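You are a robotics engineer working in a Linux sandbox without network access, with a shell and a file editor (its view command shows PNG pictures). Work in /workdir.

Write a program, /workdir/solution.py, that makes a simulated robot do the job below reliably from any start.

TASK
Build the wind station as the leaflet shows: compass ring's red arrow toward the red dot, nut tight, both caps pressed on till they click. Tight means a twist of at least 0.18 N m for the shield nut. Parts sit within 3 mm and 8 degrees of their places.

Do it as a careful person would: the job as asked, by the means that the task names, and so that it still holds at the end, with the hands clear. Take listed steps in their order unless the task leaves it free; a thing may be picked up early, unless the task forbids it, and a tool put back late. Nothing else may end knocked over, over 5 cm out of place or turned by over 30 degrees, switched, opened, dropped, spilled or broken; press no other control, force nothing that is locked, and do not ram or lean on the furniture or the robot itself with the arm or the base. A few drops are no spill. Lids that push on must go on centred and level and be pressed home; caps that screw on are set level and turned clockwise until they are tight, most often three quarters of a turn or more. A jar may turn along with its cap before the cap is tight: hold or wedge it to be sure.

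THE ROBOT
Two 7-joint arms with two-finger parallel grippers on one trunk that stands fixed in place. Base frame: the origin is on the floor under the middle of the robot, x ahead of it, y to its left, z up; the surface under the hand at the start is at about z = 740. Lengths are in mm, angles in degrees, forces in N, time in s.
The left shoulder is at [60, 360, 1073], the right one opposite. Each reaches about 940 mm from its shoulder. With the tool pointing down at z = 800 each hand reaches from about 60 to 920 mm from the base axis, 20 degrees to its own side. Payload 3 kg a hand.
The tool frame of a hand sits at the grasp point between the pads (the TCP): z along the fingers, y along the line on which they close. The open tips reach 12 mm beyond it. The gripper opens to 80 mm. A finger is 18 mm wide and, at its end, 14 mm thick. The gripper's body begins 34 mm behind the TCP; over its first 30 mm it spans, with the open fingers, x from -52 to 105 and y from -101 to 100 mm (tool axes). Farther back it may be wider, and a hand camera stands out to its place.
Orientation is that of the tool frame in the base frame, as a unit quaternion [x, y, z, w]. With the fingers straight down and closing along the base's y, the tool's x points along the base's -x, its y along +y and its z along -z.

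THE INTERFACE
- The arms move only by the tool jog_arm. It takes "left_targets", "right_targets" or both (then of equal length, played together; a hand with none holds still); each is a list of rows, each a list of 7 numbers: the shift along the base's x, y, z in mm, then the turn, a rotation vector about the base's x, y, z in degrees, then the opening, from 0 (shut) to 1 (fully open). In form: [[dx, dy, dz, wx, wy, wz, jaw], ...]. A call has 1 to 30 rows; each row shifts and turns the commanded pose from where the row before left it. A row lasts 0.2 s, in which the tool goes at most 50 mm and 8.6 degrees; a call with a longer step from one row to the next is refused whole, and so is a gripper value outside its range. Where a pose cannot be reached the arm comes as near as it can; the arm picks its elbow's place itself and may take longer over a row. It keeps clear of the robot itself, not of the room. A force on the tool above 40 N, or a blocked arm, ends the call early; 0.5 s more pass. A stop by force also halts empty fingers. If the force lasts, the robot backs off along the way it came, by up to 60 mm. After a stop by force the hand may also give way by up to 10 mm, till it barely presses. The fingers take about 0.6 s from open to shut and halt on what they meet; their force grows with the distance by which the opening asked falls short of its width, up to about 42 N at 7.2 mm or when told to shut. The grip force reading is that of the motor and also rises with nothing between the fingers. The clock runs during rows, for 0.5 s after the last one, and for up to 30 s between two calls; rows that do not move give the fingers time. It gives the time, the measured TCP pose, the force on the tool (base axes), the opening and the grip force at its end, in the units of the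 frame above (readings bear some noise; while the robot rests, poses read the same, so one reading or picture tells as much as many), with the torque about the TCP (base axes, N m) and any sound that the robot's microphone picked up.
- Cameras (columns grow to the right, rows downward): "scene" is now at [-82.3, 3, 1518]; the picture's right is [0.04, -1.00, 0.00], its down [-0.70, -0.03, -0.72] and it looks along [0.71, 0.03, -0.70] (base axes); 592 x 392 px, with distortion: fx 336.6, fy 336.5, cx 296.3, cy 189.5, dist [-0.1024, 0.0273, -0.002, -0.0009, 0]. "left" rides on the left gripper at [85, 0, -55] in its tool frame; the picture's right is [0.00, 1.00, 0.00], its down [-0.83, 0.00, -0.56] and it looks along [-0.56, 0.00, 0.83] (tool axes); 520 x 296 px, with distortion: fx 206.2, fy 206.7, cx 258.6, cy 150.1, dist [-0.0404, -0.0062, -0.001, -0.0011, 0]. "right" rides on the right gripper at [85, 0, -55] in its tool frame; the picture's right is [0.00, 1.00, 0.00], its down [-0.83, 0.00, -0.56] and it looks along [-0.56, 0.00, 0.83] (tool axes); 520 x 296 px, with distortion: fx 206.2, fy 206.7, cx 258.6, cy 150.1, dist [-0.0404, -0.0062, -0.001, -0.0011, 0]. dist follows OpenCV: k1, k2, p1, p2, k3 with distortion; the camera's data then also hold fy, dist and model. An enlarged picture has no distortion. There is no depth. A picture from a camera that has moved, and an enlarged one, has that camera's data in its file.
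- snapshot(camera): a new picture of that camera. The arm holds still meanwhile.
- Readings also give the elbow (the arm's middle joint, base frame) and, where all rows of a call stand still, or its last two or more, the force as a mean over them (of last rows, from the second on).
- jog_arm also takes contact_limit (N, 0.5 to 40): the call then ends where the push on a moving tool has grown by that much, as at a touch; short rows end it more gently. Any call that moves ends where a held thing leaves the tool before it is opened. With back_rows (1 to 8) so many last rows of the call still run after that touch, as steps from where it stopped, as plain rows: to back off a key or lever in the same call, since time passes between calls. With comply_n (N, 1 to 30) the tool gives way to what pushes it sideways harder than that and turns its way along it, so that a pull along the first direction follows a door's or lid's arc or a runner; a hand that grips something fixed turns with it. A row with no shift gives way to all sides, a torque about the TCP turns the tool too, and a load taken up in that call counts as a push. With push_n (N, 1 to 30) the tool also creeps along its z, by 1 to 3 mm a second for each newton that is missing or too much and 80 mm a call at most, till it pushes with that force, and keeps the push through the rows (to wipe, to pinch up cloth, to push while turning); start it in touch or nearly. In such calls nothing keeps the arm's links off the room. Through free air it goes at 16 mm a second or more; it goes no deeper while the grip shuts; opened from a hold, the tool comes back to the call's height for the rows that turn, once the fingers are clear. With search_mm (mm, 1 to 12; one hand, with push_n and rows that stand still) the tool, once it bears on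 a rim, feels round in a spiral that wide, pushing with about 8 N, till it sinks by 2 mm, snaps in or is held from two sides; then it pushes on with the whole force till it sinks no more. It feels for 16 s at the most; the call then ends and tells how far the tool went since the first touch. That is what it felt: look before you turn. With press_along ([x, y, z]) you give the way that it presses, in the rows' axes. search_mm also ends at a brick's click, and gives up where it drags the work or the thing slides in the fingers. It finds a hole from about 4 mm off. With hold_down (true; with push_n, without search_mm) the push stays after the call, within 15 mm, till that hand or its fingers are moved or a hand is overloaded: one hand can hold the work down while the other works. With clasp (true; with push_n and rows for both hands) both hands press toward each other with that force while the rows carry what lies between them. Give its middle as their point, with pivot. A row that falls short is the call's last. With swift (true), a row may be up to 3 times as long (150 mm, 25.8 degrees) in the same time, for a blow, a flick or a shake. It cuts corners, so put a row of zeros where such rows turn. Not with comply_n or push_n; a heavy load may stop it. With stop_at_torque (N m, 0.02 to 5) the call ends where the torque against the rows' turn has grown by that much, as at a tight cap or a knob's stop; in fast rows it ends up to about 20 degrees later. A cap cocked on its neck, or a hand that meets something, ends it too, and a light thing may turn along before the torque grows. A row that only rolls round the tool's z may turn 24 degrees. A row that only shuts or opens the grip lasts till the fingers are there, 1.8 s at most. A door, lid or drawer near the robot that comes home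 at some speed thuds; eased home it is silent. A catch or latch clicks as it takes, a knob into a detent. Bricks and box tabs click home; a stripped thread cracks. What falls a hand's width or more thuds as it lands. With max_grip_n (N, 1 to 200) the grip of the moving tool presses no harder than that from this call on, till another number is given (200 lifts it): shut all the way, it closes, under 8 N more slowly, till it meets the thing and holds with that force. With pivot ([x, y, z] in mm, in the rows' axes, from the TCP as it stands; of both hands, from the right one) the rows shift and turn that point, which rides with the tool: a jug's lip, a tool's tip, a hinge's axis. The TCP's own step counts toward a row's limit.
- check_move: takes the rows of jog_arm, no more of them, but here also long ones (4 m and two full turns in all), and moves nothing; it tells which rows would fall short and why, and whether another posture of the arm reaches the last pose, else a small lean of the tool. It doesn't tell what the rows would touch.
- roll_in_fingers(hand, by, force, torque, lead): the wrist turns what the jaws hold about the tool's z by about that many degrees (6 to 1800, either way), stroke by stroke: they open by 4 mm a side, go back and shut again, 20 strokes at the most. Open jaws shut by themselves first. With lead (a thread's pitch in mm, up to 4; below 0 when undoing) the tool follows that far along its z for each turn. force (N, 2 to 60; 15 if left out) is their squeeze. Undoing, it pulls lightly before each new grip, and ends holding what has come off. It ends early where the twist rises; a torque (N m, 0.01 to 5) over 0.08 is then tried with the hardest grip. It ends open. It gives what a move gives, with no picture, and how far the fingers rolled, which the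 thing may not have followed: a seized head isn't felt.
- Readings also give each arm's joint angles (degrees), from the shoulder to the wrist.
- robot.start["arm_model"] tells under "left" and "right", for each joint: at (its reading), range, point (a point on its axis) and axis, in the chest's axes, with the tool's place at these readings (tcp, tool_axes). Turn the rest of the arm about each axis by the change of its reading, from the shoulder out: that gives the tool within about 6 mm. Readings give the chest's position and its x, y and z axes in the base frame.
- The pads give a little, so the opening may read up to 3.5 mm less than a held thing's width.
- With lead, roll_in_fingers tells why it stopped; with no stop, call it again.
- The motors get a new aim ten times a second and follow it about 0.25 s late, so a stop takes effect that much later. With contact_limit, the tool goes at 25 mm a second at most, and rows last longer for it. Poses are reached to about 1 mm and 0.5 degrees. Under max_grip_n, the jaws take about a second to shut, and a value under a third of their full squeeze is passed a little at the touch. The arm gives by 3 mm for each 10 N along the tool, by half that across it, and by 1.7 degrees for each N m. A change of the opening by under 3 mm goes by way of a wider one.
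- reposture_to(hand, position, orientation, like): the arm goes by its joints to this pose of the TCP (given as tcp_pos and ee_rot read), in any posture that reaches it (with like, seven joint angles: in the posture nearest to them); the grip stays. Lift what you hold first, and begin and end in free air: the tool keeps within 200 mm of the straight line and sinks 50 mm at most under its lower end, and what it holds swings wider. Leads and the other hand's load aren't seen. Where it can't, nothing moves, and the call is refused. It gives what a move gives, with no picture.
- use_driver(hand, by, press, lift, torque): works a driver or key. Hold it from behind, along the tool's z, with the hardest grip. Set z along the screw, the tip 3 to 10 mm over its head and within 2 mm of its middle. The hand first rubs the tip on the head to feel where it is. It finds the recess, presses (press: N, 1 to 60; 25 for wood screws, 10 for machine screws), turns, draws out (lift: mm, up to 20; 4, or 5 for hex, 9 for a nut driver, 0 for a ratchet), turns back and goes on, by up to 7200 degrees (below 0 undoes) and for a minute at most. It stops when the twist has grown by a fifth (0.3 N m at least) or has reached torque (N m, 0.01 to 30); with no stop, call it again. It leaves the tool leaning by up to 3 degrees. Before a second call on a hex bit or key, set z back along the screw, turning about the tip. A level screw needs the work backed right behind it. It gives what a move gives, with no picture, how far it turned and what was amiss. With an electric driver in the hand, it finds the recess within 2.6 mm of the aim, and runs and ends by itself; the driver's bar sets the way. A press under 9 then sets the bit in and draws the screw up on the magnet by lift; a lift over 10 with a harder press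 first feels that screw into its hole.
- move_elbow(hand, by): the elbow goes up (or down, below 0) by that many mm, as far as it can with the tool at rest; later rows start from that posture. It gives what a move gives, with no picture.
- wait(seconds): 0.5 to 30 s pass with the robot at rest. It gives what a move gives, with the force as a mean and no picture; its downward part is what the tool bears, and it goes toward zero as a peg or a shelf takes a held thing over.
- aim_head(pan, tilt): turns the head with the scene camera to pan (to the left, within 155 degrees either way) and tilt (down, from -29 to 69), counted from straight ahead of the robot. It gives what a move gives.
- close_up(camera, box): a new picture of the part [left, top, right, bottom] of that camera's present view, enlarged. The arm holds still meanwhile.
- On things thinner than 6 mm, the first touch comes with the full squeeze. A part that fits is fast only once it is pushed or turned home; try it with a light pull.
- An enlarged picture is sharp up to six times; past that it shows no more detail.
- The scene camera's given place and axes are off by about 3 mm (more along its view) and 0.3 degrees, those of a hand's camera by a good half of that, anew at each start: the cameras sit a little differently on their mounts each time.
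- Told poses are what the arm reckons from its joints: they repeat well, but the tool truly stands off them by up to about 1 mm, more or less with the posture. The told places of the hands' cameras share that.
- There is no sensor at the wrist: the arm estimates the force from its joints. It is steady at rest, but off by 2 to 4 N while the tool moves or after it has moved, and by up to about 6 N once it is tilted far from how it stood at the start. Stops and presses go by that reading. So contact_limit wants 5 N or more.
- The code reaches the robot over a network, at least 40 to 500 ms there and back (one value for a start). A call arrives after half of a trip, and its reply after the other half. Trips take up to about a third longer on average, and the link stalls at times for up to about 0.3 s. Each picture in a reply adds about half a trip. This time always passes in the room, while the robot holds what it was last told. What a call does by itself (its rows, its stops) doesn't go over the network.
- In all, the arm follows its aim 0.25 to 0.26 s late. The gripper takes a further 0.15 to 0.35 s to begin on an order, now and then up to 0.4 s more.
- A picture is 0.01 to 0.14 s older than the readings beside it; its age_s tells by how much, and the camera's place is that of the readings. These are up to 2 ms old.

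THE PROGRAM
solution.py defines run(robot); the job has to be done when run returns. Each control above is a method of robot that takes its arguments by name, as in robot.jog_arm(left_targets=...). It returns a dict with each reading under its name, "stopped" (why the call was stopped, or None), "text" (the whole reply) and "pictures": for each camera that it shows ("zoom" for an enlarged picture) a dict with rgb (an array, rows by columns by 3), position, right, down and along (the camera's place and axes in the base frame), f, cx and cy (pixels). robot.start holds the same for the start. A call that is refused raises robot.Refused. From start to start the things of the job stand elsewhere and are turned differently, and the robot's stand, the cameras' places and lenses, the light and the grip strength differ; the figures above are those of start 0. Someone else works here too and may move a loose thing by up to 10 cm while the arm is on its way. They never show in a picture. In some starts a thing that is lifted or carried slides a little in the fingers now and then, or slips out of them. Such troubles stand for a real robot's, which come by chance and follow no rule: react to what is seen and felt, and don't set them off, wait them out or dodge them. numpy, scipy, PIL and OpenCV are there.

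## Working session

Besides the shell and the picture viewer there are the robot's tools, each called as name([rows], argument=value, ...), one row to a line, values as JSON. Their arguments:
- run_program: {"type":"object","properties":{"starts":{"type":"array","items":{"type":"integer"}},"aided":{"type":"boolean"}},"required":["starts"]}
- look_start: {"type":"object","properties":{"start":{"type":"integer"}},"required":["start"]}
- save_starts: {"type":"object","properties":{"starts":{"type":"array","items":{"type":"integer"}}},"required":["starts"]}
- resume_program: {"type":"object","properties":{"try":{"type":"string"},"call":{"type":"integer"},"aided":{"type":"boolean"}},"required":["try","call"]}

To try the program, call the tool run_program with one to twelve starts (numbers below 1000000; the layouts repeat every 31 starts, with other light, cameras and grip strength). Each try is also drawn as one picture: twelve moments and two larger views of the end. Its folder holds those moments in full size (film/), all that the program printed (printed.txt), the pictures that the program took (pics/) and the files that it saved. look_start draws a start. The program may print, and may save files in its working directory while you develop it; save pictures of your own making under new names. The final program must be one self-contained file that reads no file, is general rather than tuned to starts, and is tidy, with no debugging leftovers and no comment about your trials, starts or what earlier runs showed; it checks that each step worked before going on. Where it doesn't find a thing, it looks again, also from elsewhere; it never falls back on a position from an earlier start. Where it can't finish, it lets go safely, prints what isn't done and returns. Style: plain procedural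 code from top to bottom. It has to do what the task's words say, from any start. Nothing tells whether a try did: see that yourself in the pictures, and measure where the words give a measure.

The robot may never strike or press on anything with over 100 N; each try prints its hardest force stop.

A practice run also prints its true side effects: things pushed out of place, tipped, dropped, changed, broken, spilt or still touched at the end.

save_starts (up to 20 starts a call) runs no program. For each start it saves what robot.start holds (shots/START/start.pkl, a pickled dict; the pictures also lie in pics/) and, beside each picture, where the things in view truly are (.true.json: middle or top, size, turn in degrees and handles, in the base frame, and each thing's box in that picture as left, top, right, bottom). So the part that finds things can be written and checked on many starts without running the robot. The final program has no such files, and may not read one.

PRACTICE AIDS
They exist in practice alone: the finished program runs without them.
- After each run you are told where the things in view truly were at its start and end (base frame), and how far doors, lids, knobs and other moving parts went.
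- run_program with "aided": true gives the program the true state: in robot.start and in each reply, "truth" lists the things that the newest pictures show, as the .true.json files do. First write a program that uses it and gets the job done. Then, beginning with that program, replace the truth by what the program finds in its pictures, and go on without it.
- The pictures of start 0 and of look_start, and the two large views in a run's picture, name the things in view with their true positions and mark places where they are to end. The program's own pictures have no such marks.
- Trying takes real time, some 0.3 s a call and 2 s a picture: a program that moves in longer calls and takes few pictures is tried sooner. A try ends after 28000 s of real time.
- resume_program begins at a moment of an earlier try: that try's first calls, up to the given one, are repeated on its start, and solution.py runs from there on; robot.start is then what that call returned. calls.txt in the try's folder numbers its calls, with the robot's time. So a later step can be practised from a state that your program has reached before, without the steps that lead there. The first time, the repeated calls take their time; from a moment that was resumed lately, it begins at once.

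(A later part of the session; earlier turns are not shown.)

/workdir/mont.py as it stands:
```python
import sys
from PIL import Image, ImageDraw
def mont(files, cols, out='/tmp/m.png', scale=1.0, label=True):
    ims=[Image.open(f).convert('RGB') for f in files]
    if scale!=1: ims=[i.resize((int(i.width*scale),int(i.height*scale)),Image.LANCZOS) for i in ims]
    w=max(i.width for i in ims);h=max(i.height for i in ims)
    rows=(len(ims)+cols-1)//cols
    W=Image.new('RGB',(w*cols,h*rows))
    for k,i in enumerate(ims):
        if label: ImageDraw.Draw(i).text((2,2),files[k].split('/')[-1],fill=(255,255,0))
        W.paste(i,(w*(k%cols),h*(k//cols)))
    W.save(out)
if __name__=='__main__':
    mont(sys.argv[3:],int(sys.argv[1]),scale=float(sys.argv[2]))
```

View /tmp/m1.png

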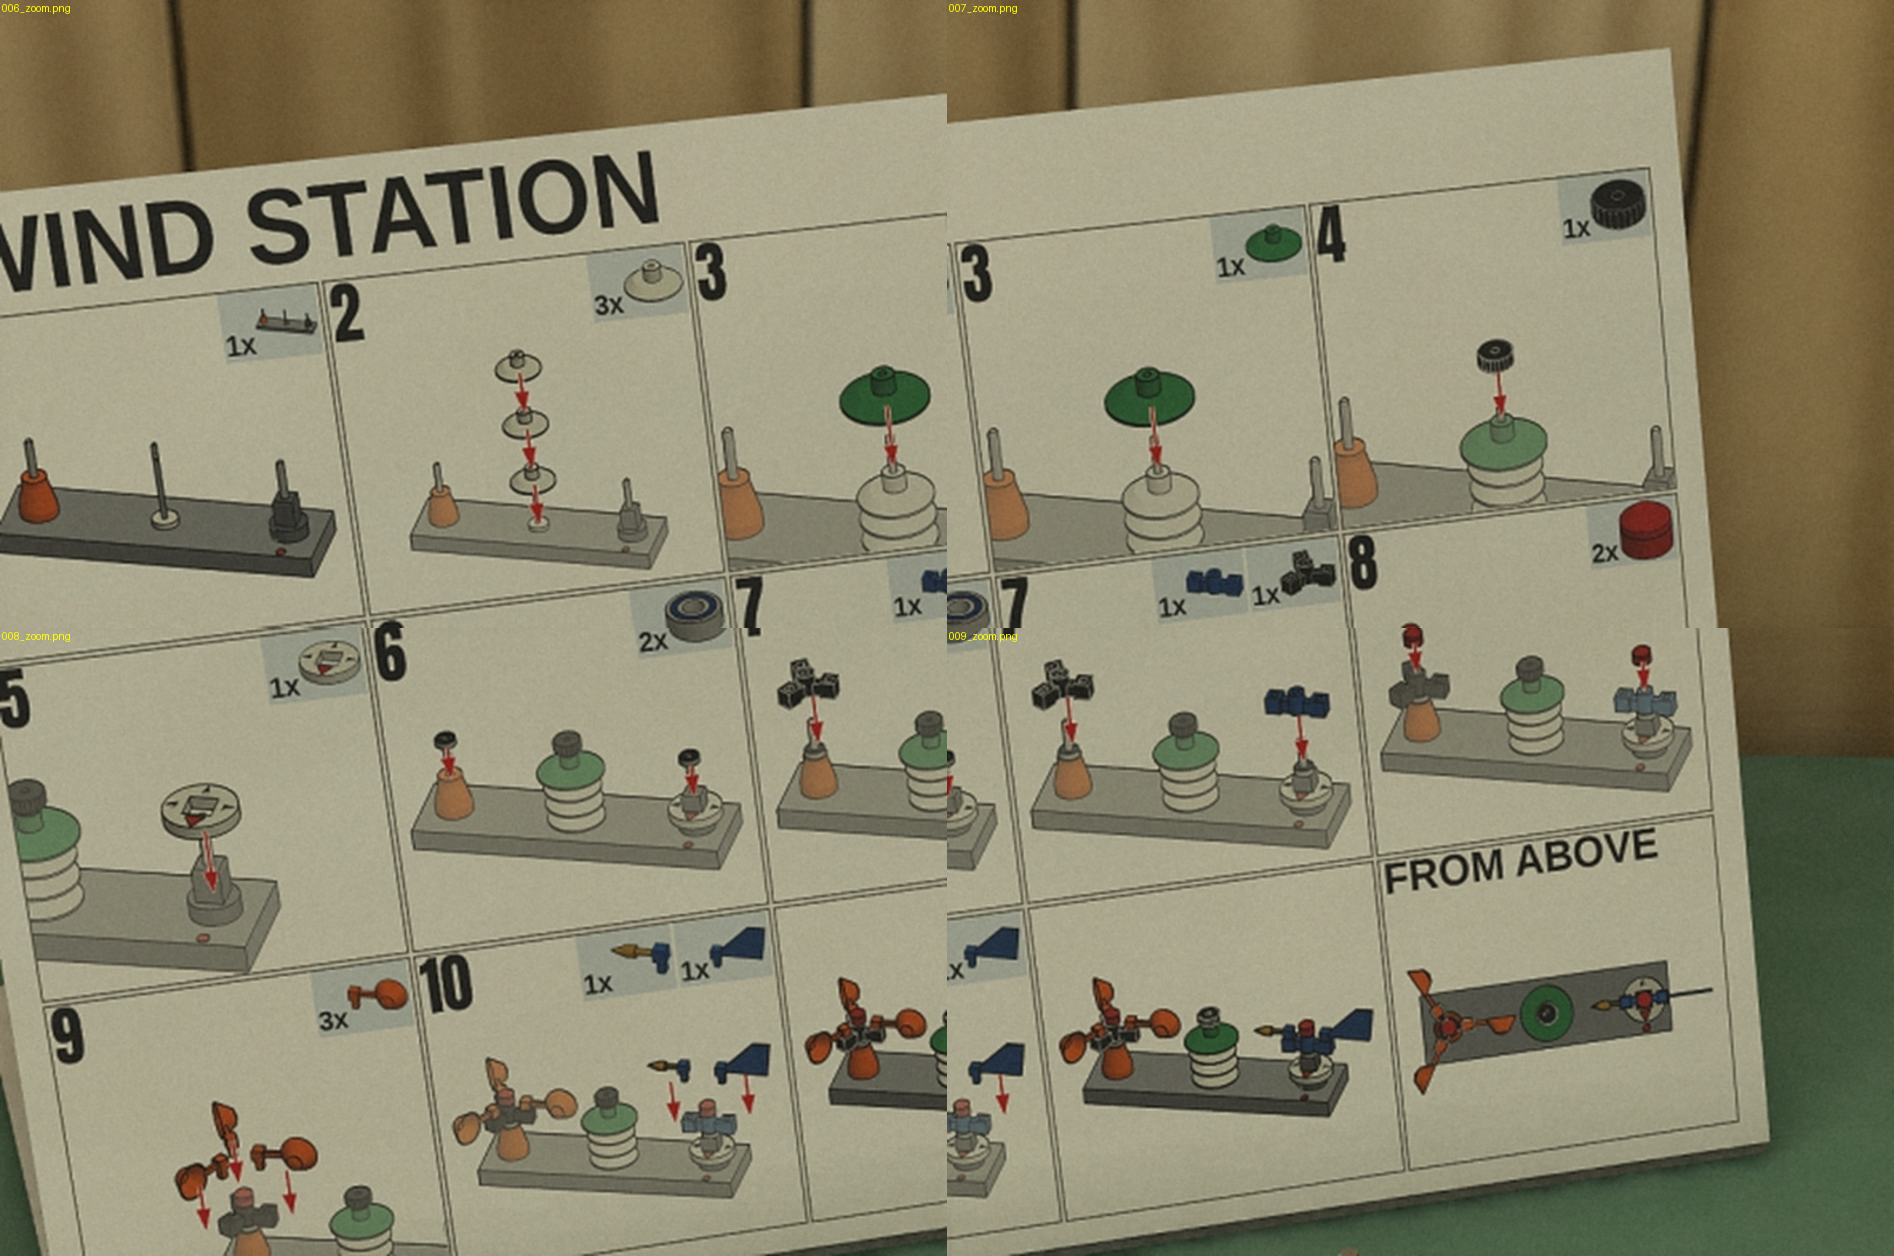

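View /tmp/m.png

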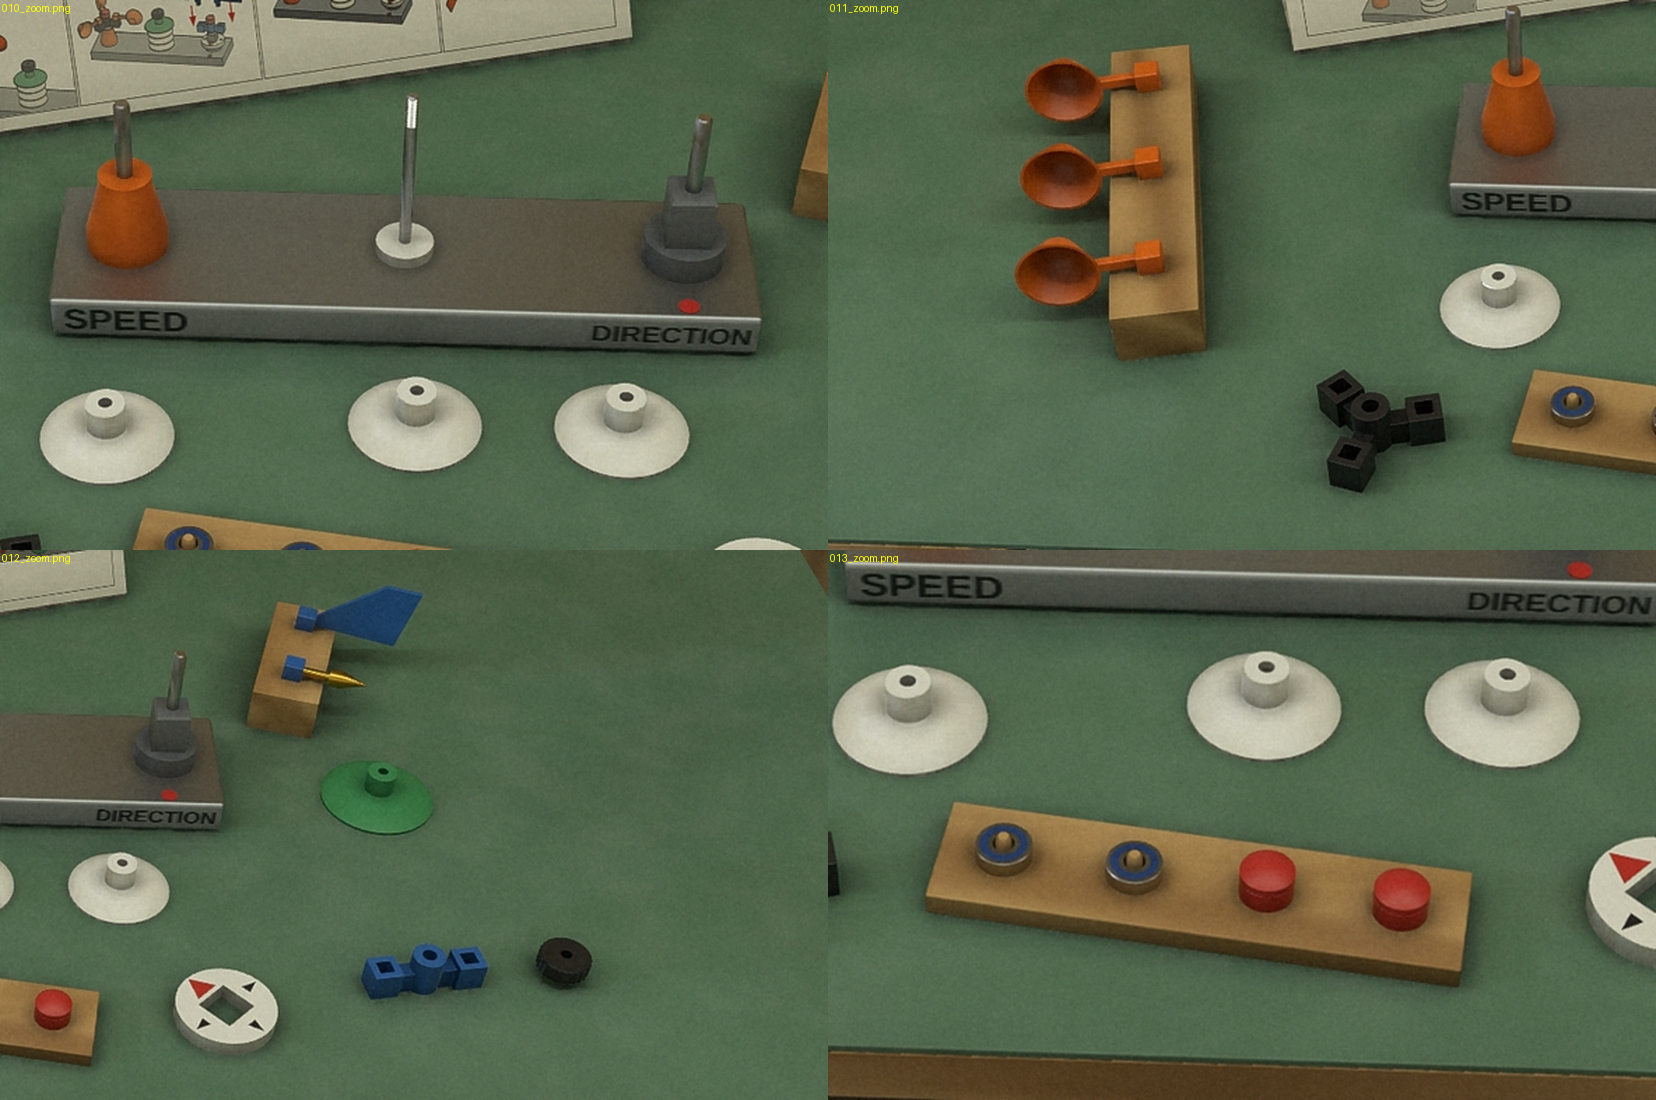

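```bash
cd /workdir; cat > solution.py <<'EOF'
import numpy as np, pickle
from scipy.spatial.transform import Rotation as Rot
DOWN=Rot.from_quat([0,1,0,0])
def run(robot):
    st = dict(robot.start)
    log=[]
    def show(hand,tag=''):
        R=Rot.from_quat(st[hand+'_ee_rot'])*DOWN.inv()
        print(tag,st['clock'],st[hand+'_tcp_pos'],np.round(R.as_euler('zyx',degrees=True),2),st[hand+'_force'],st[hand+'_wrist_torque'],st[hand+'_joint angles'],st['stopped'])
    def move(hand, p, yaw=0, jaw=1, pitch=0):
        R=Rot.from_euler('z',yaw,degrees=True)*Rot.from_euler('y',pitch,degrees=True)*DOWN
        p0 = np.array(st[hand+'_tcp_pos']); R0 = Rot.from_quat(st[hand+'_ee_rot'])
        w = (R*R0.inv()).as_rotvec(degrees=True)
        d = np.array(p)-p0
        n = int(max(np.linalg.norm(d)/40, np.linalg.norm(w)/8))+1
        rows = [list(d/n)+list(w/n)+[jaw]]*n+[[0]*6+[jaw]]*2
        r = robot.jog_arm(**{hand+'_targets': rows})
        st.update(r); show(hand,str(p)+str(yaw))
    def jog(hand,d,n=1,jaw=1):
        r = robot.jog_arm(**{hand+'_targets': [list(np.array(d)/n)+[0,0,0,jaw]]*n})
        st.update(r); show(hand,'jog'+str(d))
    def zoom(hand,P,half):
        R=Rot.from_quat(st[hand+'_ee_rot']); q=R.inv().apply(np.array(P)-st[hand+'_tcp_pos'])-[85,0,-55]
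        z=q@[-0.5625,0,0.8268]; u=258.6+206*q[1]/z; v=150+206*(q@[-0.8268,0,-0.5625])/z
        h=206*half/z
        r=robot.close_up(camera=hand,box=[max(0,u-h),max(0,v-h),min(520,u+h),min(296,v+h)])
        pic=r['pictures']['zoom']; print('zoom',r['text'],pic['rgb'].shape,pic['f'],pic['position'], list(r.keys()) if not log else '')
        log.append((hand,dict(pic),st[hand+'_tcp_pos'],st[hand+'_ee_rot']))
    move('right', [450, -500, 1020])
    move('left', [717, 106, 820])
    for d in ([0,0,0],[0,0,0],[.3,0,0],[.3,0,0],[.3,0,0],[.3,0,0],[-.3,0,0],[-.3,0,0],[-.3,0,0],[-.3,0,0],[0,.5,0],[0,.5,0],[0,-.5,0],[0,-.5,0],[0,0,-5],[0,0,-5],[0,0,-5],[0,0,5],[0,0,5],[0,0,-5],[3,0,0],[-3,0,0]):
        jog('left',d)
    st.update(robot.wait(seconds=3)); show('left','wait')
    robot.snapshot(camera='left')
    for yaw in (0,-70):
        move('left', [717, 106, 800],yaw); zoom('left',[717,106,751],35)
    for yaw in (-70,0):
        move('left', [624, 155, 800],yaw); zoom('left',[624,155,751],38)
    move('left',[636,63,790]); zoom('left',[636,63,753],16)
    move('left',[621,-35,795]); zoom('left',[621,-35,758],16)
    move('left',[621,100,900])
    move('left',[709,300,840]); zoom('left',[709,313,775],35)
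    move('left',[709,300,840],60); zoom('left',[709,313,775],35)
    move('left',[709,300,840],130); zoom('left',[709,313,775],35)
    move('left',[709,300,900],0)
    pickle.dump(log,open('log.pkl','wb'))
EOF
```

```text
(no output)
```

run_program(starts=[0], aided=true)

```text
start 0: the program ran to its end; ended at 59 s after 46 calls; force stops 0; side effects: none; picture: runs/004_start0/film.png
truly, at the start (base frame, mm): spindle bearing middle [636.0, 63.0, 753.0], turned -98.0 degrees; spindle bearing middle [629.0, 14.0, 753.0], turned -98.0 degrees; rotor hub middle [624.0, 155.0, 752.0], turned -76.0 degrees; wind scoop middle [709.0, 313.0, 775.0], turned 102.0 degrees; wind scoop middle [782.0, 328.0, 775.0], turned 102.0 degrees; wind scoop middle [855.0, 344.0, 775.0], turned 102.0 degrees; compass ring middle [627.0, -185.0, 745.0], turned -45.0 degrees; vane hub middle [658.0, -304.0, 752.0], turned -79.0 degrees; vane tail middle [962.0, -305.0, 785.0], turned -106.0 degrees; vane pointer middle [907.0, -277.0, 768.0], turned -106.0 degrees; shield plate middle [717.0, 106.0, 751.0], turned -82.0 degrees; shield plate middle [731.0, -36.0, 751.0], turned -78.0 degrees; shield plate middle [730.0, -131.0, 751.0], turned -103.0 degrees; shield roof middle [824.0, -305.0, 751.0], turned -104.0 degrees; spindle cap middle [621.0, -35.0, 758.0], turned -98.0 degrees; spindle cap middle [614.0, -85.0, 758.0], turned -98.0 degrees
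truly, at the end (base frame, mm): spindle bearing middle [636.0, 63.0, 753.0], turned -98.0 degrees; spindle bearing middle [629.0, 14.0, 753.0], turned -98.0 degrees; rotor hub middle [624.0, 155.0, 752.0], turned -76.0 degrees; wind scoop middle [709.0, 313.0, 775.0], turned 102.0 degrees; wind scoop middle [782.0, 328.0, 775.0], turned 102.0 degrees; wind scoop middle [855.0, 344.0, 775.0], turned 102.0 degrees; compass ring middle [627.0, -185.0, 745.0], turned -45.0 degrees; vane hub middle [658.0, -304.0, 752.0], turned -79.0 degrees; vane tail middle [962.0, -305.0, 785.0], turned -106.0 degrees; vane pointer middle [907.0, -277.0, 768.0], turned -106.0 degrees; shield plate middle [717.0, 106.0, 751.0], turned -82.0 degrees; shield plate middle [731.0, -36.0, 751.0], turned -78.0 degrees; shield plate middle [730.0, -131.0, 751.0], turned -103.0 degrees; shield roof middle [824.0, -305.0, 751.0], turned -104.0 degrees; spindle cap middle [621.0, -35.0, 758.0], turned -98.0 degrees; spindle cap middle [614.0, -85.0, 758.0], turned -98.0 degrees
1, 47.8, 2.5, 88.1, -2.7, 44.3, 22.7] None
zoom 2.72 times; it has an f, cx and cy of its own (295, 520, 3) 561.6 [631.6 104.1 855.1] ['stopped', 'text', '2.72 times; it has an f, cx and cy of its own', 'truth', 'pictures']
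[717, 106, 800]-70 34.0 [717.6, 106.6, 800.9] [-6.989e+01  1.600e-01 -3.000e-02] [0.6, 1.7, -2.5] [-0.17, 0.16, -0.03] [8.4, 49.1, 15.4, 87.5, -16.2, 45.7, -39.8] None
zoom 2.74 times; it has an f, cx and cy of its own (295, 520, 3) 565.6 [688.  185.1 856.6] 
[624, 155, 800]-70 36.0 [623.6, 154.9, 800.0] [-6.98e+01  1.60e-01 -3.00e-02] [0.8, -0.2, -0.6] [0.09, 0.14, 0.0] [3.7, 34.5, 15.9, 115.1, -16.7, 32.6, -38.7] None
zoom 2.51 times; it has an f, cx and cy of its own (295, 520, 3) 516.8 [594.3 233.6 855.6] 
[624, 155, 800]0 39.3 [624.3, 154.7, 800.8] [0.11 0.23 0.23] [0.3, 0.7, -1.2] [-0.23, 0.11, 0.0] [17.5, 33.3, 2.4, 115.2, -2.8, 31.8, 22.0] None
zoom 2.52 times; it has an f, cx and cy of its own (295, 520, 3) 519.2 [539.3 153.2 856.4] 
[636, 63, 790]0 41.3 [635.7, 62.9, 789.4] [ 0.   -0.34  0.23] [0.6, -0.3, -0.2] [0.02, 0.12, -0.04] [24.7, 40.5, 2.8, 103.8, -3.6, 35.6, 29.7] None
zoom 5.51 times; it has an f, cx and cy of its own (295, 520, 3) 1135.8 [550.1  61.5 844.7] 
[621, -35, 795]0 43.3 [621.1, -34.8, 794.6] [-0.12 -0.23 -0.46] [0.7, 0.6, -0.3] [-0.09, 0.18, -0.01] [31.9, 45.3, 3.6, 93.7, -3.7, 40.7, 37.1] None
zoom 5.51 times; it has an f, cx and cy of its own (295, 520, 3) 1135.8 [536.  -35.4 849.8] 
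[621, 100, 900]0 45.8 [620.3, 100.3, 900.3] [-0.23  0.11  0.  ] [1.0, 0.1, -1.3] [-0.08, 0.08, -0.07] [21.9, 24.2, 3.1, 112.0, -1.8, 44.0, 25.8] None
[709, 300, 840]0 48.1 [709.8, 300.6, 840.4] [ 0.23  0.23 -0.  ] [1.0, -0.7, -1.0] [-0.01, 0.1, 0.06] [5.8, 35.5, -0.6, 103.3, 0.6, 41.5, 5.0] None
zoom 3.00 times; it has an f, cx and cy of its own (295, 520, 3) 617.7 [625.  298.9 896.5] 
[709, 300, 840]60 51.1 [709.3, 299.5, 840.5] [60.    0.2  -0.11] [1.2, 1.3, -1.0] [-0.08, -0.01, 0.0] [16.1, 36.0, -11.7, 103.4, 10.5, 41.8, 58.7] None
zoom 3.14 times; it has an f, cx and cy of its own (295, 520, 3) 647.2 [666.5 224.6 896.6] 
[709, 300, 840]130 54.3 [708.9, 299.9, 839.3] [1.301e+02 1.100e-01 3.000e-01] [1.1, 0.8, -0.9] [-0.14, 0.2, -0.08] [32.5, 40.1, -29.8, 102.6, 26.8, 44.6, 119.1] None
zoom 3.10 times; it has an f, cx and cy of its own (295, 520, 3) 639.0 [763.9 233.2 894.3] 
[709, 300, 900]0 59.2 [709.0, 300.7, 900.7] [-0.23 -0.    0.11] [0.9, 0.1, -1.5] [-0.11, 0.16, -0.08] [12.2, 29.5, -7.6, 103.6, 5.0, 47.2, 2.0] None
```

```bash
cd /workdir; head -26 runs/004_start0/printed.txt | cut -c1-130; P=runs/004_start0/pics; python3 mont.py 3 1.2 $P/*_zoom.png
```

```text
[450, -500, 1020]0 2.4 [449.8, -500.2, 1020.1] [-0.23 -0.11  0.11] [1.2, 0.6, -2.0] [-0.13, 0.17, 0.01] [-7.8, -19.8, -11.9, 147.3
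[717, 106, 820]0 5.0 [717.0, 106.2, 820.1] [-0.11  0.11  0.11] [1.3, 0.6, 0.4] [-0.21, 0.22, 0.09] [19.0, 45.6, 2.6, 88.5, -2.6, 4
jog[0, 0, 0] 5.9 [717.0, 106.2, 820.3] [-0.11  0.   -0.  ] [1.5, 0.6, 0.1] [-0.24, 0.21, 0.08] [19.0, 45.6, 2.6, 88.6, -2.6, 45.9,
jog[0, 0, 0] 6.8 [717.0, 106.2, 820.2] [-0.11  0.   -0.  ] [1.5, 0.4, 0.2] [-0.19, 0.2, 0.1] [19.0, 45.6, 2.6, 88.6, -2.6, 45.9, 2
jog[0.3, 0, 0] 7.7 [717.0, 106.2, 820.2] [-0.11  0.   -0.  ] [1.4, 0.4, 0.3] [-0.17, 0.15, 0.1] [19.0, 45.6, 2.6, 88.6, -2.6, 45.9
jog[0.3, 0, 0] 8.7 [717.0, 106.2, 820.2] [-0.11  0.   -0.  ] [1.4, 0.5, 0.1] [-0.19, 0.16, 0.1] [19.0, 45.6, 2.6, 88.6, -2.6, 45.9
jog[0.3, 0, 0] 9.6 [717.7, 106.2, 820.3] [ 0.  0. -0.] [1.4, 0.3, 0.0] [-0.23, 0.18, 0.04] [19.0, 45.7, 2.6, 88.4, -2.6, 46.0, 22.
jog[0.3, 0, 0] 10.7 [717.7, 106.2, 820.4] [-0.11  0.   -0.  ] [1.5, 0.6, -0.1] [-0.22, 0.19, 0.01] [19.0, 45.7, 2.6, 88.4, -2.6, 4
jog[-0.3, 0, 0] 11.6 [717.7, 106.2, 820.4] [-0.11  0.   -0.  ] [1.3, 0.7, -0.3] [-0.21, 0.21, 0.01] [19.0, 45.7, 2.6, 88.4, -2.6, 
jog[-0.3, 0, 0] 12.5 [717.7, 106.2, 820.4] [-0.11  0.   -0.  ] [1.3, 0.5, -0.3] [-0.18, 0.2, -0.01] [19.0, 45.7, 2.6, 88.4, -2.6, 
jog[-0.3, 0, 0] 13.4 [717.6, 106.2, 820.4] [-0.11  0.   -0.  ] [1.4, 0.7, -0.5] [-0.24, 0.22, -0.01] [19.0, 45.7, 2.6, 88.4, -2.6,
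jog[-0.3, 0, 0] 14.4 [716.6, 105.9, 820.3] [-0.11  0.   -0.  ] [1.6, 0.2, 0.4] [-0.18, 0.17, -0.04] [19.0, 45.5, 2.6, 88.7, -2.6, 
jog[0, 0.5, 0] 15.4 [716.7, 106.0, 820.4] [-0.11  0.   -0.  ] [1.8, 0.3, 0.2] [-0.2, 0.19, -0.04] [19.0, 45.5, 2.6, 88.6, -2.6, 45
jog[0, 0.5, 0] 16.3 [716.5, 107.1, 820.4] [ 0.  0. -0.] [1.9, -0.4, 0.4] [-0.15, 0.18, -0.1] [18.9, 45.5, 2.6, 88.8, -2.6, 45.9, 2
jog[0, -0.5, 0] 17.2 [716.5, 107.1, 820.5] [-0.11  0.   -0.  ] [1.9, -0.4, 0.2] [-0.12, 0.17, -0.12] [18.9, 45.5, 2.6, 88.8, -2.6,
jog[0, -0.5, 0] 18.1 [716.6, 105.9, 820.3] [-0.11  0.   -0.  ] [1.9, 0.6, 0.1] [-0.18, 0.22, -0.06] [19.0, 45.5, 2.6, 88.6, -2.6, 
jog[0, 0, -5] 19.0 [716.6, 106.1, 815.8] [-0.11  0.   -0.  ] [1.3, 0.1, 0.7] [-0.01, 0.25, 0.09] [19.0, 46.0, 2.6, 88.5, -2.6, 45.
jog[0, 0, -5] 19.9 [716.8, 106.0, 810.1] [-0.11  0.   -0.  ] [1.3, 0.6, 1.6] [-0.03, 0.21, 0.05] [19.0, 46.7, 2.6, 88.3, -2.7, 45.
jog[0, 0, -5] 20.9 [716.8, 105.8, 805.5] [-0.11  0.   -0.  ] [1.0, 0.6, 0.8] [-0.06, 0.16, 0.12] [19.0, 47.2, 2.5, 88.2, -2.7, 44.
jog[0, 0, 5] 21.7 [716.6, 105.9, 810.6] [-0.11  0.   -0.  ] [0.9, 0.7, -1.2] [-0.1, 0.26, -0.01] [19.0, 46.6, 2.6, 88.4, -2.7, 45.
jog[0, 0, 5] 22.7 [716.6, 106.0, 815.7] [-0.11  0.   -0.  ] [1.1, 0.9, -0.6] [0.02, 0.17, 0.03] [19.0, 46.0, 2.6, 88.5, -2.6, 45.5
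jog[0, 0, -5] 23.6 [717.0, 106.1, 810.1] [-0.11  0.   -0.  ] [1.5, 0.3, 0.9] [-0.04, 0.28, 0.02] [19.0, 46.6, 2.5, 88.3, -2.7, 45.
jog[3, 0, 0] 24.5 [719.7, 106.4, 810.2] [-0.    0.11  0.11] [1.3, 0.6, 0.5] [-0.14, 0.28, -0.04] [18.9, 47.1, 2.5, 87.5, -2.6, 45.
jog[-3, 0, 0] 25.4 [717.3, 106.2, 810.5] [-0.11  0.   -0.  ] [1.9, 0.3, 0.5] [0.09, 0.26, 0.05] [19.0, 46.6, 2.5, 88.3, -2.7, 45.1
wait 29.1 [717.2, 106.3, 810.2] [-0.11  0.   -0.  ] [1.8, 0.0, 0.9] [0.07, 0.26, 0.07] [19.0, 46.7, 2.5, 88.3, -2.7, 45.1, 22.6] N
[717, 106, 800]0 30.8 [716.3, 105.4, 799.5] [-0.11 -0.    0.11] [1.3, 0.5, 1.1] [-0.12, 0.18, 0.07] [19.1, 47.8, 2.5, 88.1, -2.7, 
```

View /tmp/m.png

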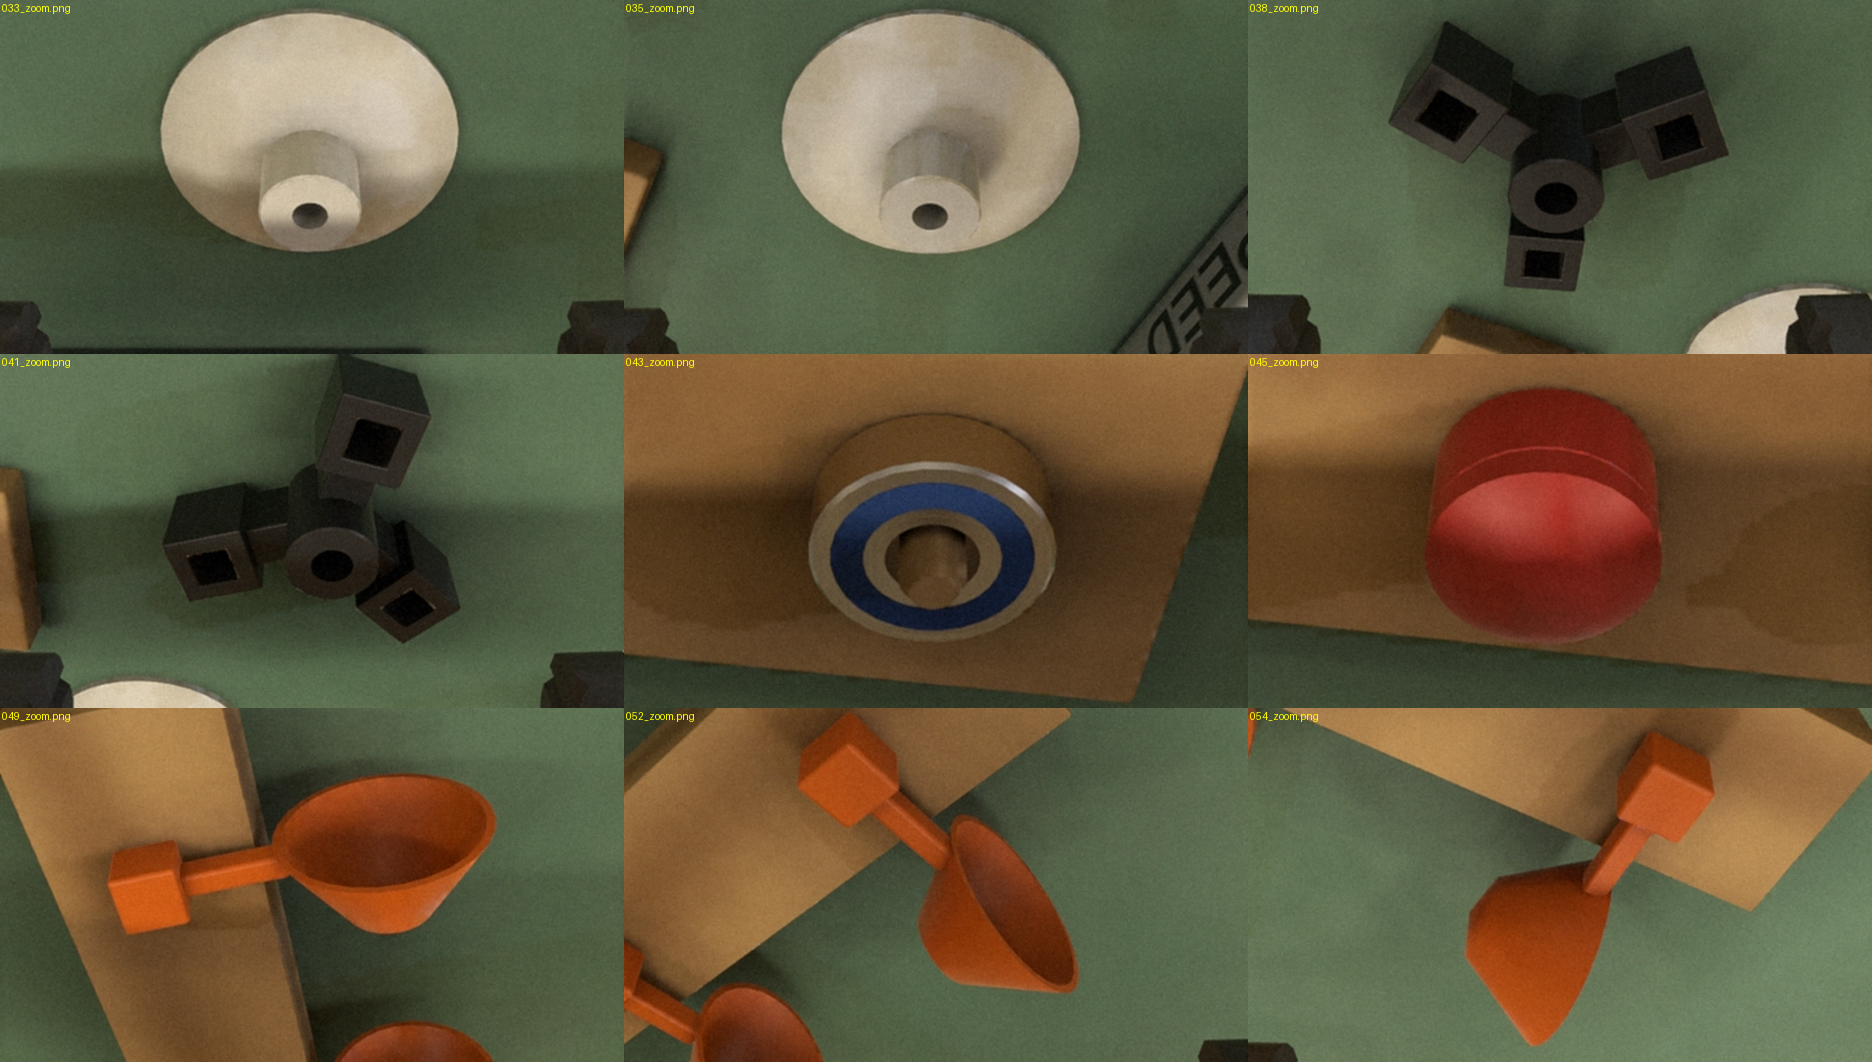

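View /workdir/runs/004_start0/film.png

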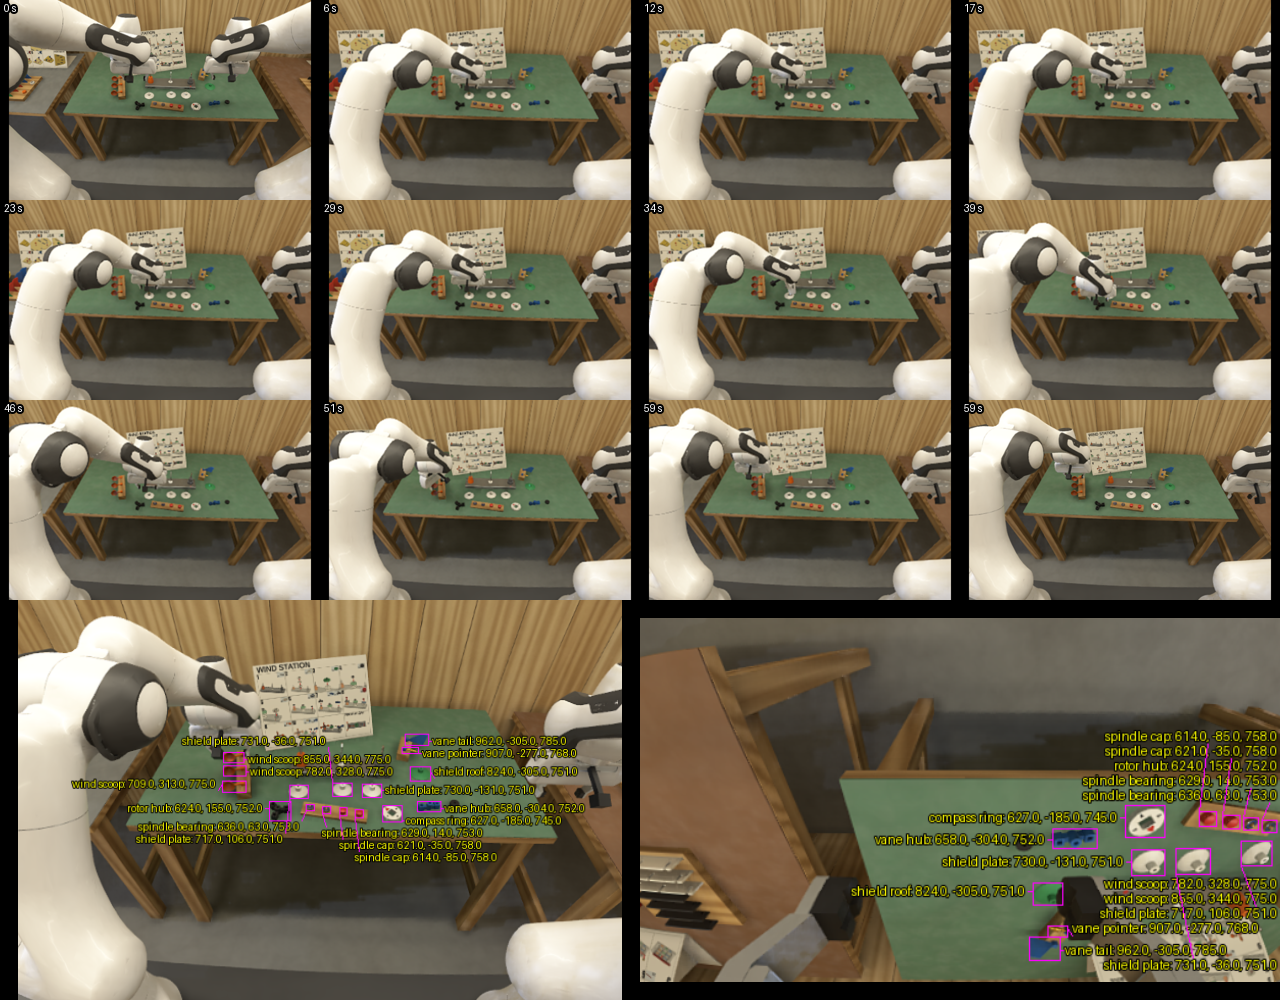

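```bash
cd /workdir; cat > t1.py <<'EOF'
import json,numpy as np,pickle
for s in range(12):
    T={}
    for c in('scene','left','right'):
        for t in json.load(open(f'shots/{s}/pics/000_{c}.true.json'))['things']:
            T[(t['name'],tuple(t['centre']))]=t
    d=pickle.load(open(f'shots/{s}/start.pkl','rb'))
    print(s,d['chest position'],d['pictures']['scene']['position'],d['pictures']['scene']['f'],d['pictures']['left']['f'],d['pictures']['left']['rgb'].shape,d['pictures']['scene']['rgb'].shape, (d['pictures']['left']['position']-d['left_tcp_pos']).round(1))
    o=''
    for (n,c),t in sorted(T.items()):
        if n in('spindle cap','spindle bearing','shield plate'):continue
        sh=np.array([60,360*np.sign(c[1]),d['chest position'][2]])
        o+=f" {n[:1]+n.split()[-1][:4]}({c[0]:.0f},{c[1]:.0f},{t['yaw']:.0f}|{np.linalg.norm(c-sh):.0f})"
    print('   ',o, [t['foot_top_z'][0] for (n,c),t in T.items() if n=='compass ring'])
EOF
python3 t1.py
```

```text
0 [-0.0, -0.1, 1073.2] [ -82.3    3.  1518. ] 336.6 206.2 (296, 520, 3) (392, 592, 3) [-85.2  -1.1  55.7]
     cring(627,-185,-45|678) rhub(624,155,-76|681) sroof(824,-305,-104|831) vhub(658,-304,-79|681) vpoin(907,-277,-106|904) vtail(962,-305,-106|949) wscoo(709,313,102|716) wscoo(782,328,102|782) wscoo(855,344,102|849) [740.0]
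1 [-0.1, -0.2, 1072.8] [-8.0500e+01 -2.0000e-01  1.5209e+03] 257.4 206.2 (296, 520, 3) (392, 592, 3) [-85.7   1.2  55.8]
     cring(629,-180,-53|681) rhub(613,167,-85|668) sroof(690,-293,-91|711) vhub(772,-390,-59|782) vpoin(870,-354,-59|865) vtail(928,-333,-59|915) wscoo(665,311,83|676) wscoo(740,302,83|745) wscoo(814,292,83|814) [740.0]
2 [0.2, 0.0, 1073.0] [ -80.7   -2.1 1520.7] 347.4 206.2 (296, 520, 3) (392, 592, 3) [-84.6  -0.5  55.1]
     cring(638,-157,-82|695) rhub(673,156,-75|721) sroof(807,-294,-89|816) vhub(619,-336,-120|645) vpoin(903,-370,-93|897) vtail(962,-385,-93|947) wscoo(637,278,105|655) wscoo(709,298,105|717) wscoo(781,318,105|781) [740.0]
3 [-0.1, -0.0, 1073.0] [ -81.2   -2.5 1519.8] 267.3 206.2 (296, 520, 3) (392, 592, 3) [-84.1   1.2  55.5]
     cring(616,-183,-54|669) rhub(640,133,-101|701) sroof(730,-299,-89|746) vhub(645,-332,-74|668) vpoin(843,-274,-101|845) vtail(900,-297,-101|890) wscoo(760,320,93|762) wscoo(835,324,93|831) wscoo(910,328,93|901) [740.0]
4 [-0.0, -0.1, 1073.2] [ -81.1   -4.1 1520.2] 297.0 206.2 (296, 520, 3) (392, 592, 3) [-86.1   0.1  55.5]
     cring(643,-198,-52|688) rhub(728,159,-104|768) sroof(732,-300,-68|748) vhub(578,-220,-88|625) vpoin(862,-386,-79|859) vtail(924,-387,-79|911) wscoo(721,298,80|728) wscoo(795,285,80|797) wscoo(869,271,80|867) [740.0]
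5 [-0.0, -0.0, 1073.0] [ -80.9   -3.  1520.3] 308.4 206.2 (296, 520, 3) (392, 592, 3) [-84.4   0.8  55.1]
     cring(634,-175,-58|687) rhub(634,148,-108|691) sroof(759,-272,-65|775) vhub(647,-318,-73|670) vpoin(868,-383,-53|864) vtail(923,-357,-53|910) wscoo(755,371,61|756) wscoo(820,334,61|817) wscoo(886,298,61|880) [740.0]
6 [0.0, -0.0, 1073.0] [-8.1200e+01  8.0000e-01  1.5199e+03] 300.6 206.2 (296, 520, 3) (392, 592, 3) [-85.9  -0.6  55.3]
     cring(647,-209,-85|689) rhub(709,172,-91|748) sroof(757,-258,-88|775) vhub(601,-323,-60|630) vpoin(855,-286,-80|855) vtail(916,-288,-80|906) wscoo(683,363,56|691) wscoo(745,320,56|748) wscoo(806,278,56|807) [740.0]
7 [0.1, -0.2, 1072.9] [-8.0400e+01 -1.0000e+00  1.5212e+03] 290.7 206.2 (296, 520, 3) (392, 592, 3) [-85.5  -1.1  55.4]
     cring(628,-197,-66|676) rhub(666,172,-94|711) sroof(746,-285,-90|761) vhub(622,-286,-59|651) vpoin(836,-305,-92|836) vtail(895,-319,-92|884) wscoo(793,305,118|793) wscoo(859,340,118|853) wscoo(926,375,118|916) [740.0]
8 [-0.1, 0.0, 1073.0] [ -80.7   -1.7 1520.8] 297.1 206.2 (296, 520, 3) (392, 592, 3) [-85.7  -0.9  55.3]
     cring(622,-198,-39|671) rhub(631,122,-99|697) sroof(724,-253,-101|746) vhub(623,-300,-99|651) vpoin(808,-400,-67|809) vtail(867,-387,-67|857) wscoo(771,311,102|772) wscoo(845,327,102|840) wscoo(918,343,102|908) [740.0]
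9 [0.0, -0.1, 1072.9] [ -80.7   -2.4 1520.8] 319.3 206.2 (296, 520, 3) (392, 592, 3) [-83.9   0.   55.5]
     cring(615,-193,-58|666) rhub(638,138,-96|697) sroof(751,-285,-87|766) vhub(643,-285,-126|670) vpoin(848,-305,-58|847) vtail(906,-284,-58|897) wscoo(642,301,101|656) wscoo(715,315,101|721) wscoo(789,330,101|788) [740.0]
10 [-0.3, 0.2, 1073.1] [ -81.2   -6.5 1520.3] 305.5 206.2 (296, 520, 3) (392, 592, 3) [-85.1  -1.7  55.6]
     cring(614,-169,-43|672) rhub(738,189,-98|769) sroof(736,-284,-78|753) vhub(653,-311,-73|676) vpoin(822,-316,-90|822) vtail(883,-327,-89|873) wscoo(714,324,100|720) wscoo(788,337,100|787) wscoo(862,349,100|856) [740.0]
11 [0.1, -0.1, 1073.0] [ -81.4   -3.4 1519.5] 278.3 206.2 (296, 520, 3) (392, 592, 3) [-84.8  -1.1  55.3]
     cring(616,-174,-63|672) rhub(671,155,-91|720) sroof(765,-258,-87|782) vhub(665,-280,-75|690) vpoin(783,-413,-69|786) vtail(843,-402,-69|835) wscoo(675,268,101|690) wscoo(749,283,101|755) wscoo(822,297,101|821) [740.0]
```

```bash
cd /workdir; cat > dev.py <<'EOF'
import numpy as np, cv2, json, pickle, glob
from PIL import Image
def proj(pic,P):
    d=np.asarray(P,float)-pic['position']
    z=d@pic['along']; x=d@pic['right']/z; y=d@pic['down']/z
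    if 'dist' in pic:
        k1,k2,p1,p2,k3=pic['dist']; r=x*x+y*y; k=1+k1*r+k2*r*r
        x,y=x*k+2*p1*x*y+p2*(r+2*x*x),y*k+p1*(r+2*y*y)+2*p2*x*y
    return np.stack([pic['cx']+pic['f']*x,pic['cy']+pic.get('fy',pic['f'])*y],-1)
def ray(pic,uv):
    d=pic['along']+pic['right']*(uv[0]-pic['cx'])/pic['f']+pic['down']*(uv[1]-pic['cy'])/pic['f']
    return d/np.linalg.norm(d)
def onz(pic,uv,z):
    d=ray(pic,uv); return pic['position']+d*(z-pic['position'][2])/d[2]
def tri(obs):
    A=np.zeros((3,3));b=np.zeros(3)
    for pic,uv in obs:
        d=ray(pic,uv);M=np.eye(3)-np.outer(d,d);A+=M;b+=M@pic['position']
    return np.linalg.solve(A,b)
def load(f):
    pic={k:(np.array(v) if isinstance(v,list) else v) for k,v in json.load(open(f.replace('.png','.json'))).items()}
    pic['rgb']=np.array(Image.open(f).convert('RGB')); return pic
def topview(pic,z,x0=540,x1=1100,y0=-520,y1=460,s=1):
    X,Y=np.meshgrid(np.arange(x1,x0,-s),np.arange(y1,y0,-s),indexing='ij')
    uv=proj(pic,np.stack([X,Y,X*0+z],-1)).astype(np.float32)
    return cv2.remap(pic['rgb'],uv[...,0],uv[...,1],cv2.INTER_CUBIC)
def grid(ims,cols,out='/tmp/m.png'):
    h=max(i.shape[0] for i in ims);w=max(i.shape[1] for i in ims)
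    rows=(len(ims)+cols-1)//cols
    W=np.zeros((h*rows,w*cols,3),np.uint8)
    for k,i in enumerate(ims): W[h*(k//cols):h*(k//cols)+i.shape[0],w*(k%cols):w*(k%cols)+i.shape[1]]=i
    Image.fromarray(W).save(out)
EOF
python3 -c "
from dev import *
ims=[]
for s in range(12):
    d=pickle.load(open(f'shots/{s}/start.pkl','rb'))
    im=topview(d['pictures']['scene'],760,s=1.6)
    for sy in(360,-360):
      for r,c in((800,(255,255,0)),(880,(255,0,0))):
        cv2.circle(im,(int((460-sy)/1.6),int((1100-60)/1.6)),int(r/1.6),c,1)
    ims.append(im)
grid(ims,3)
"
```

```text
(no output)
```

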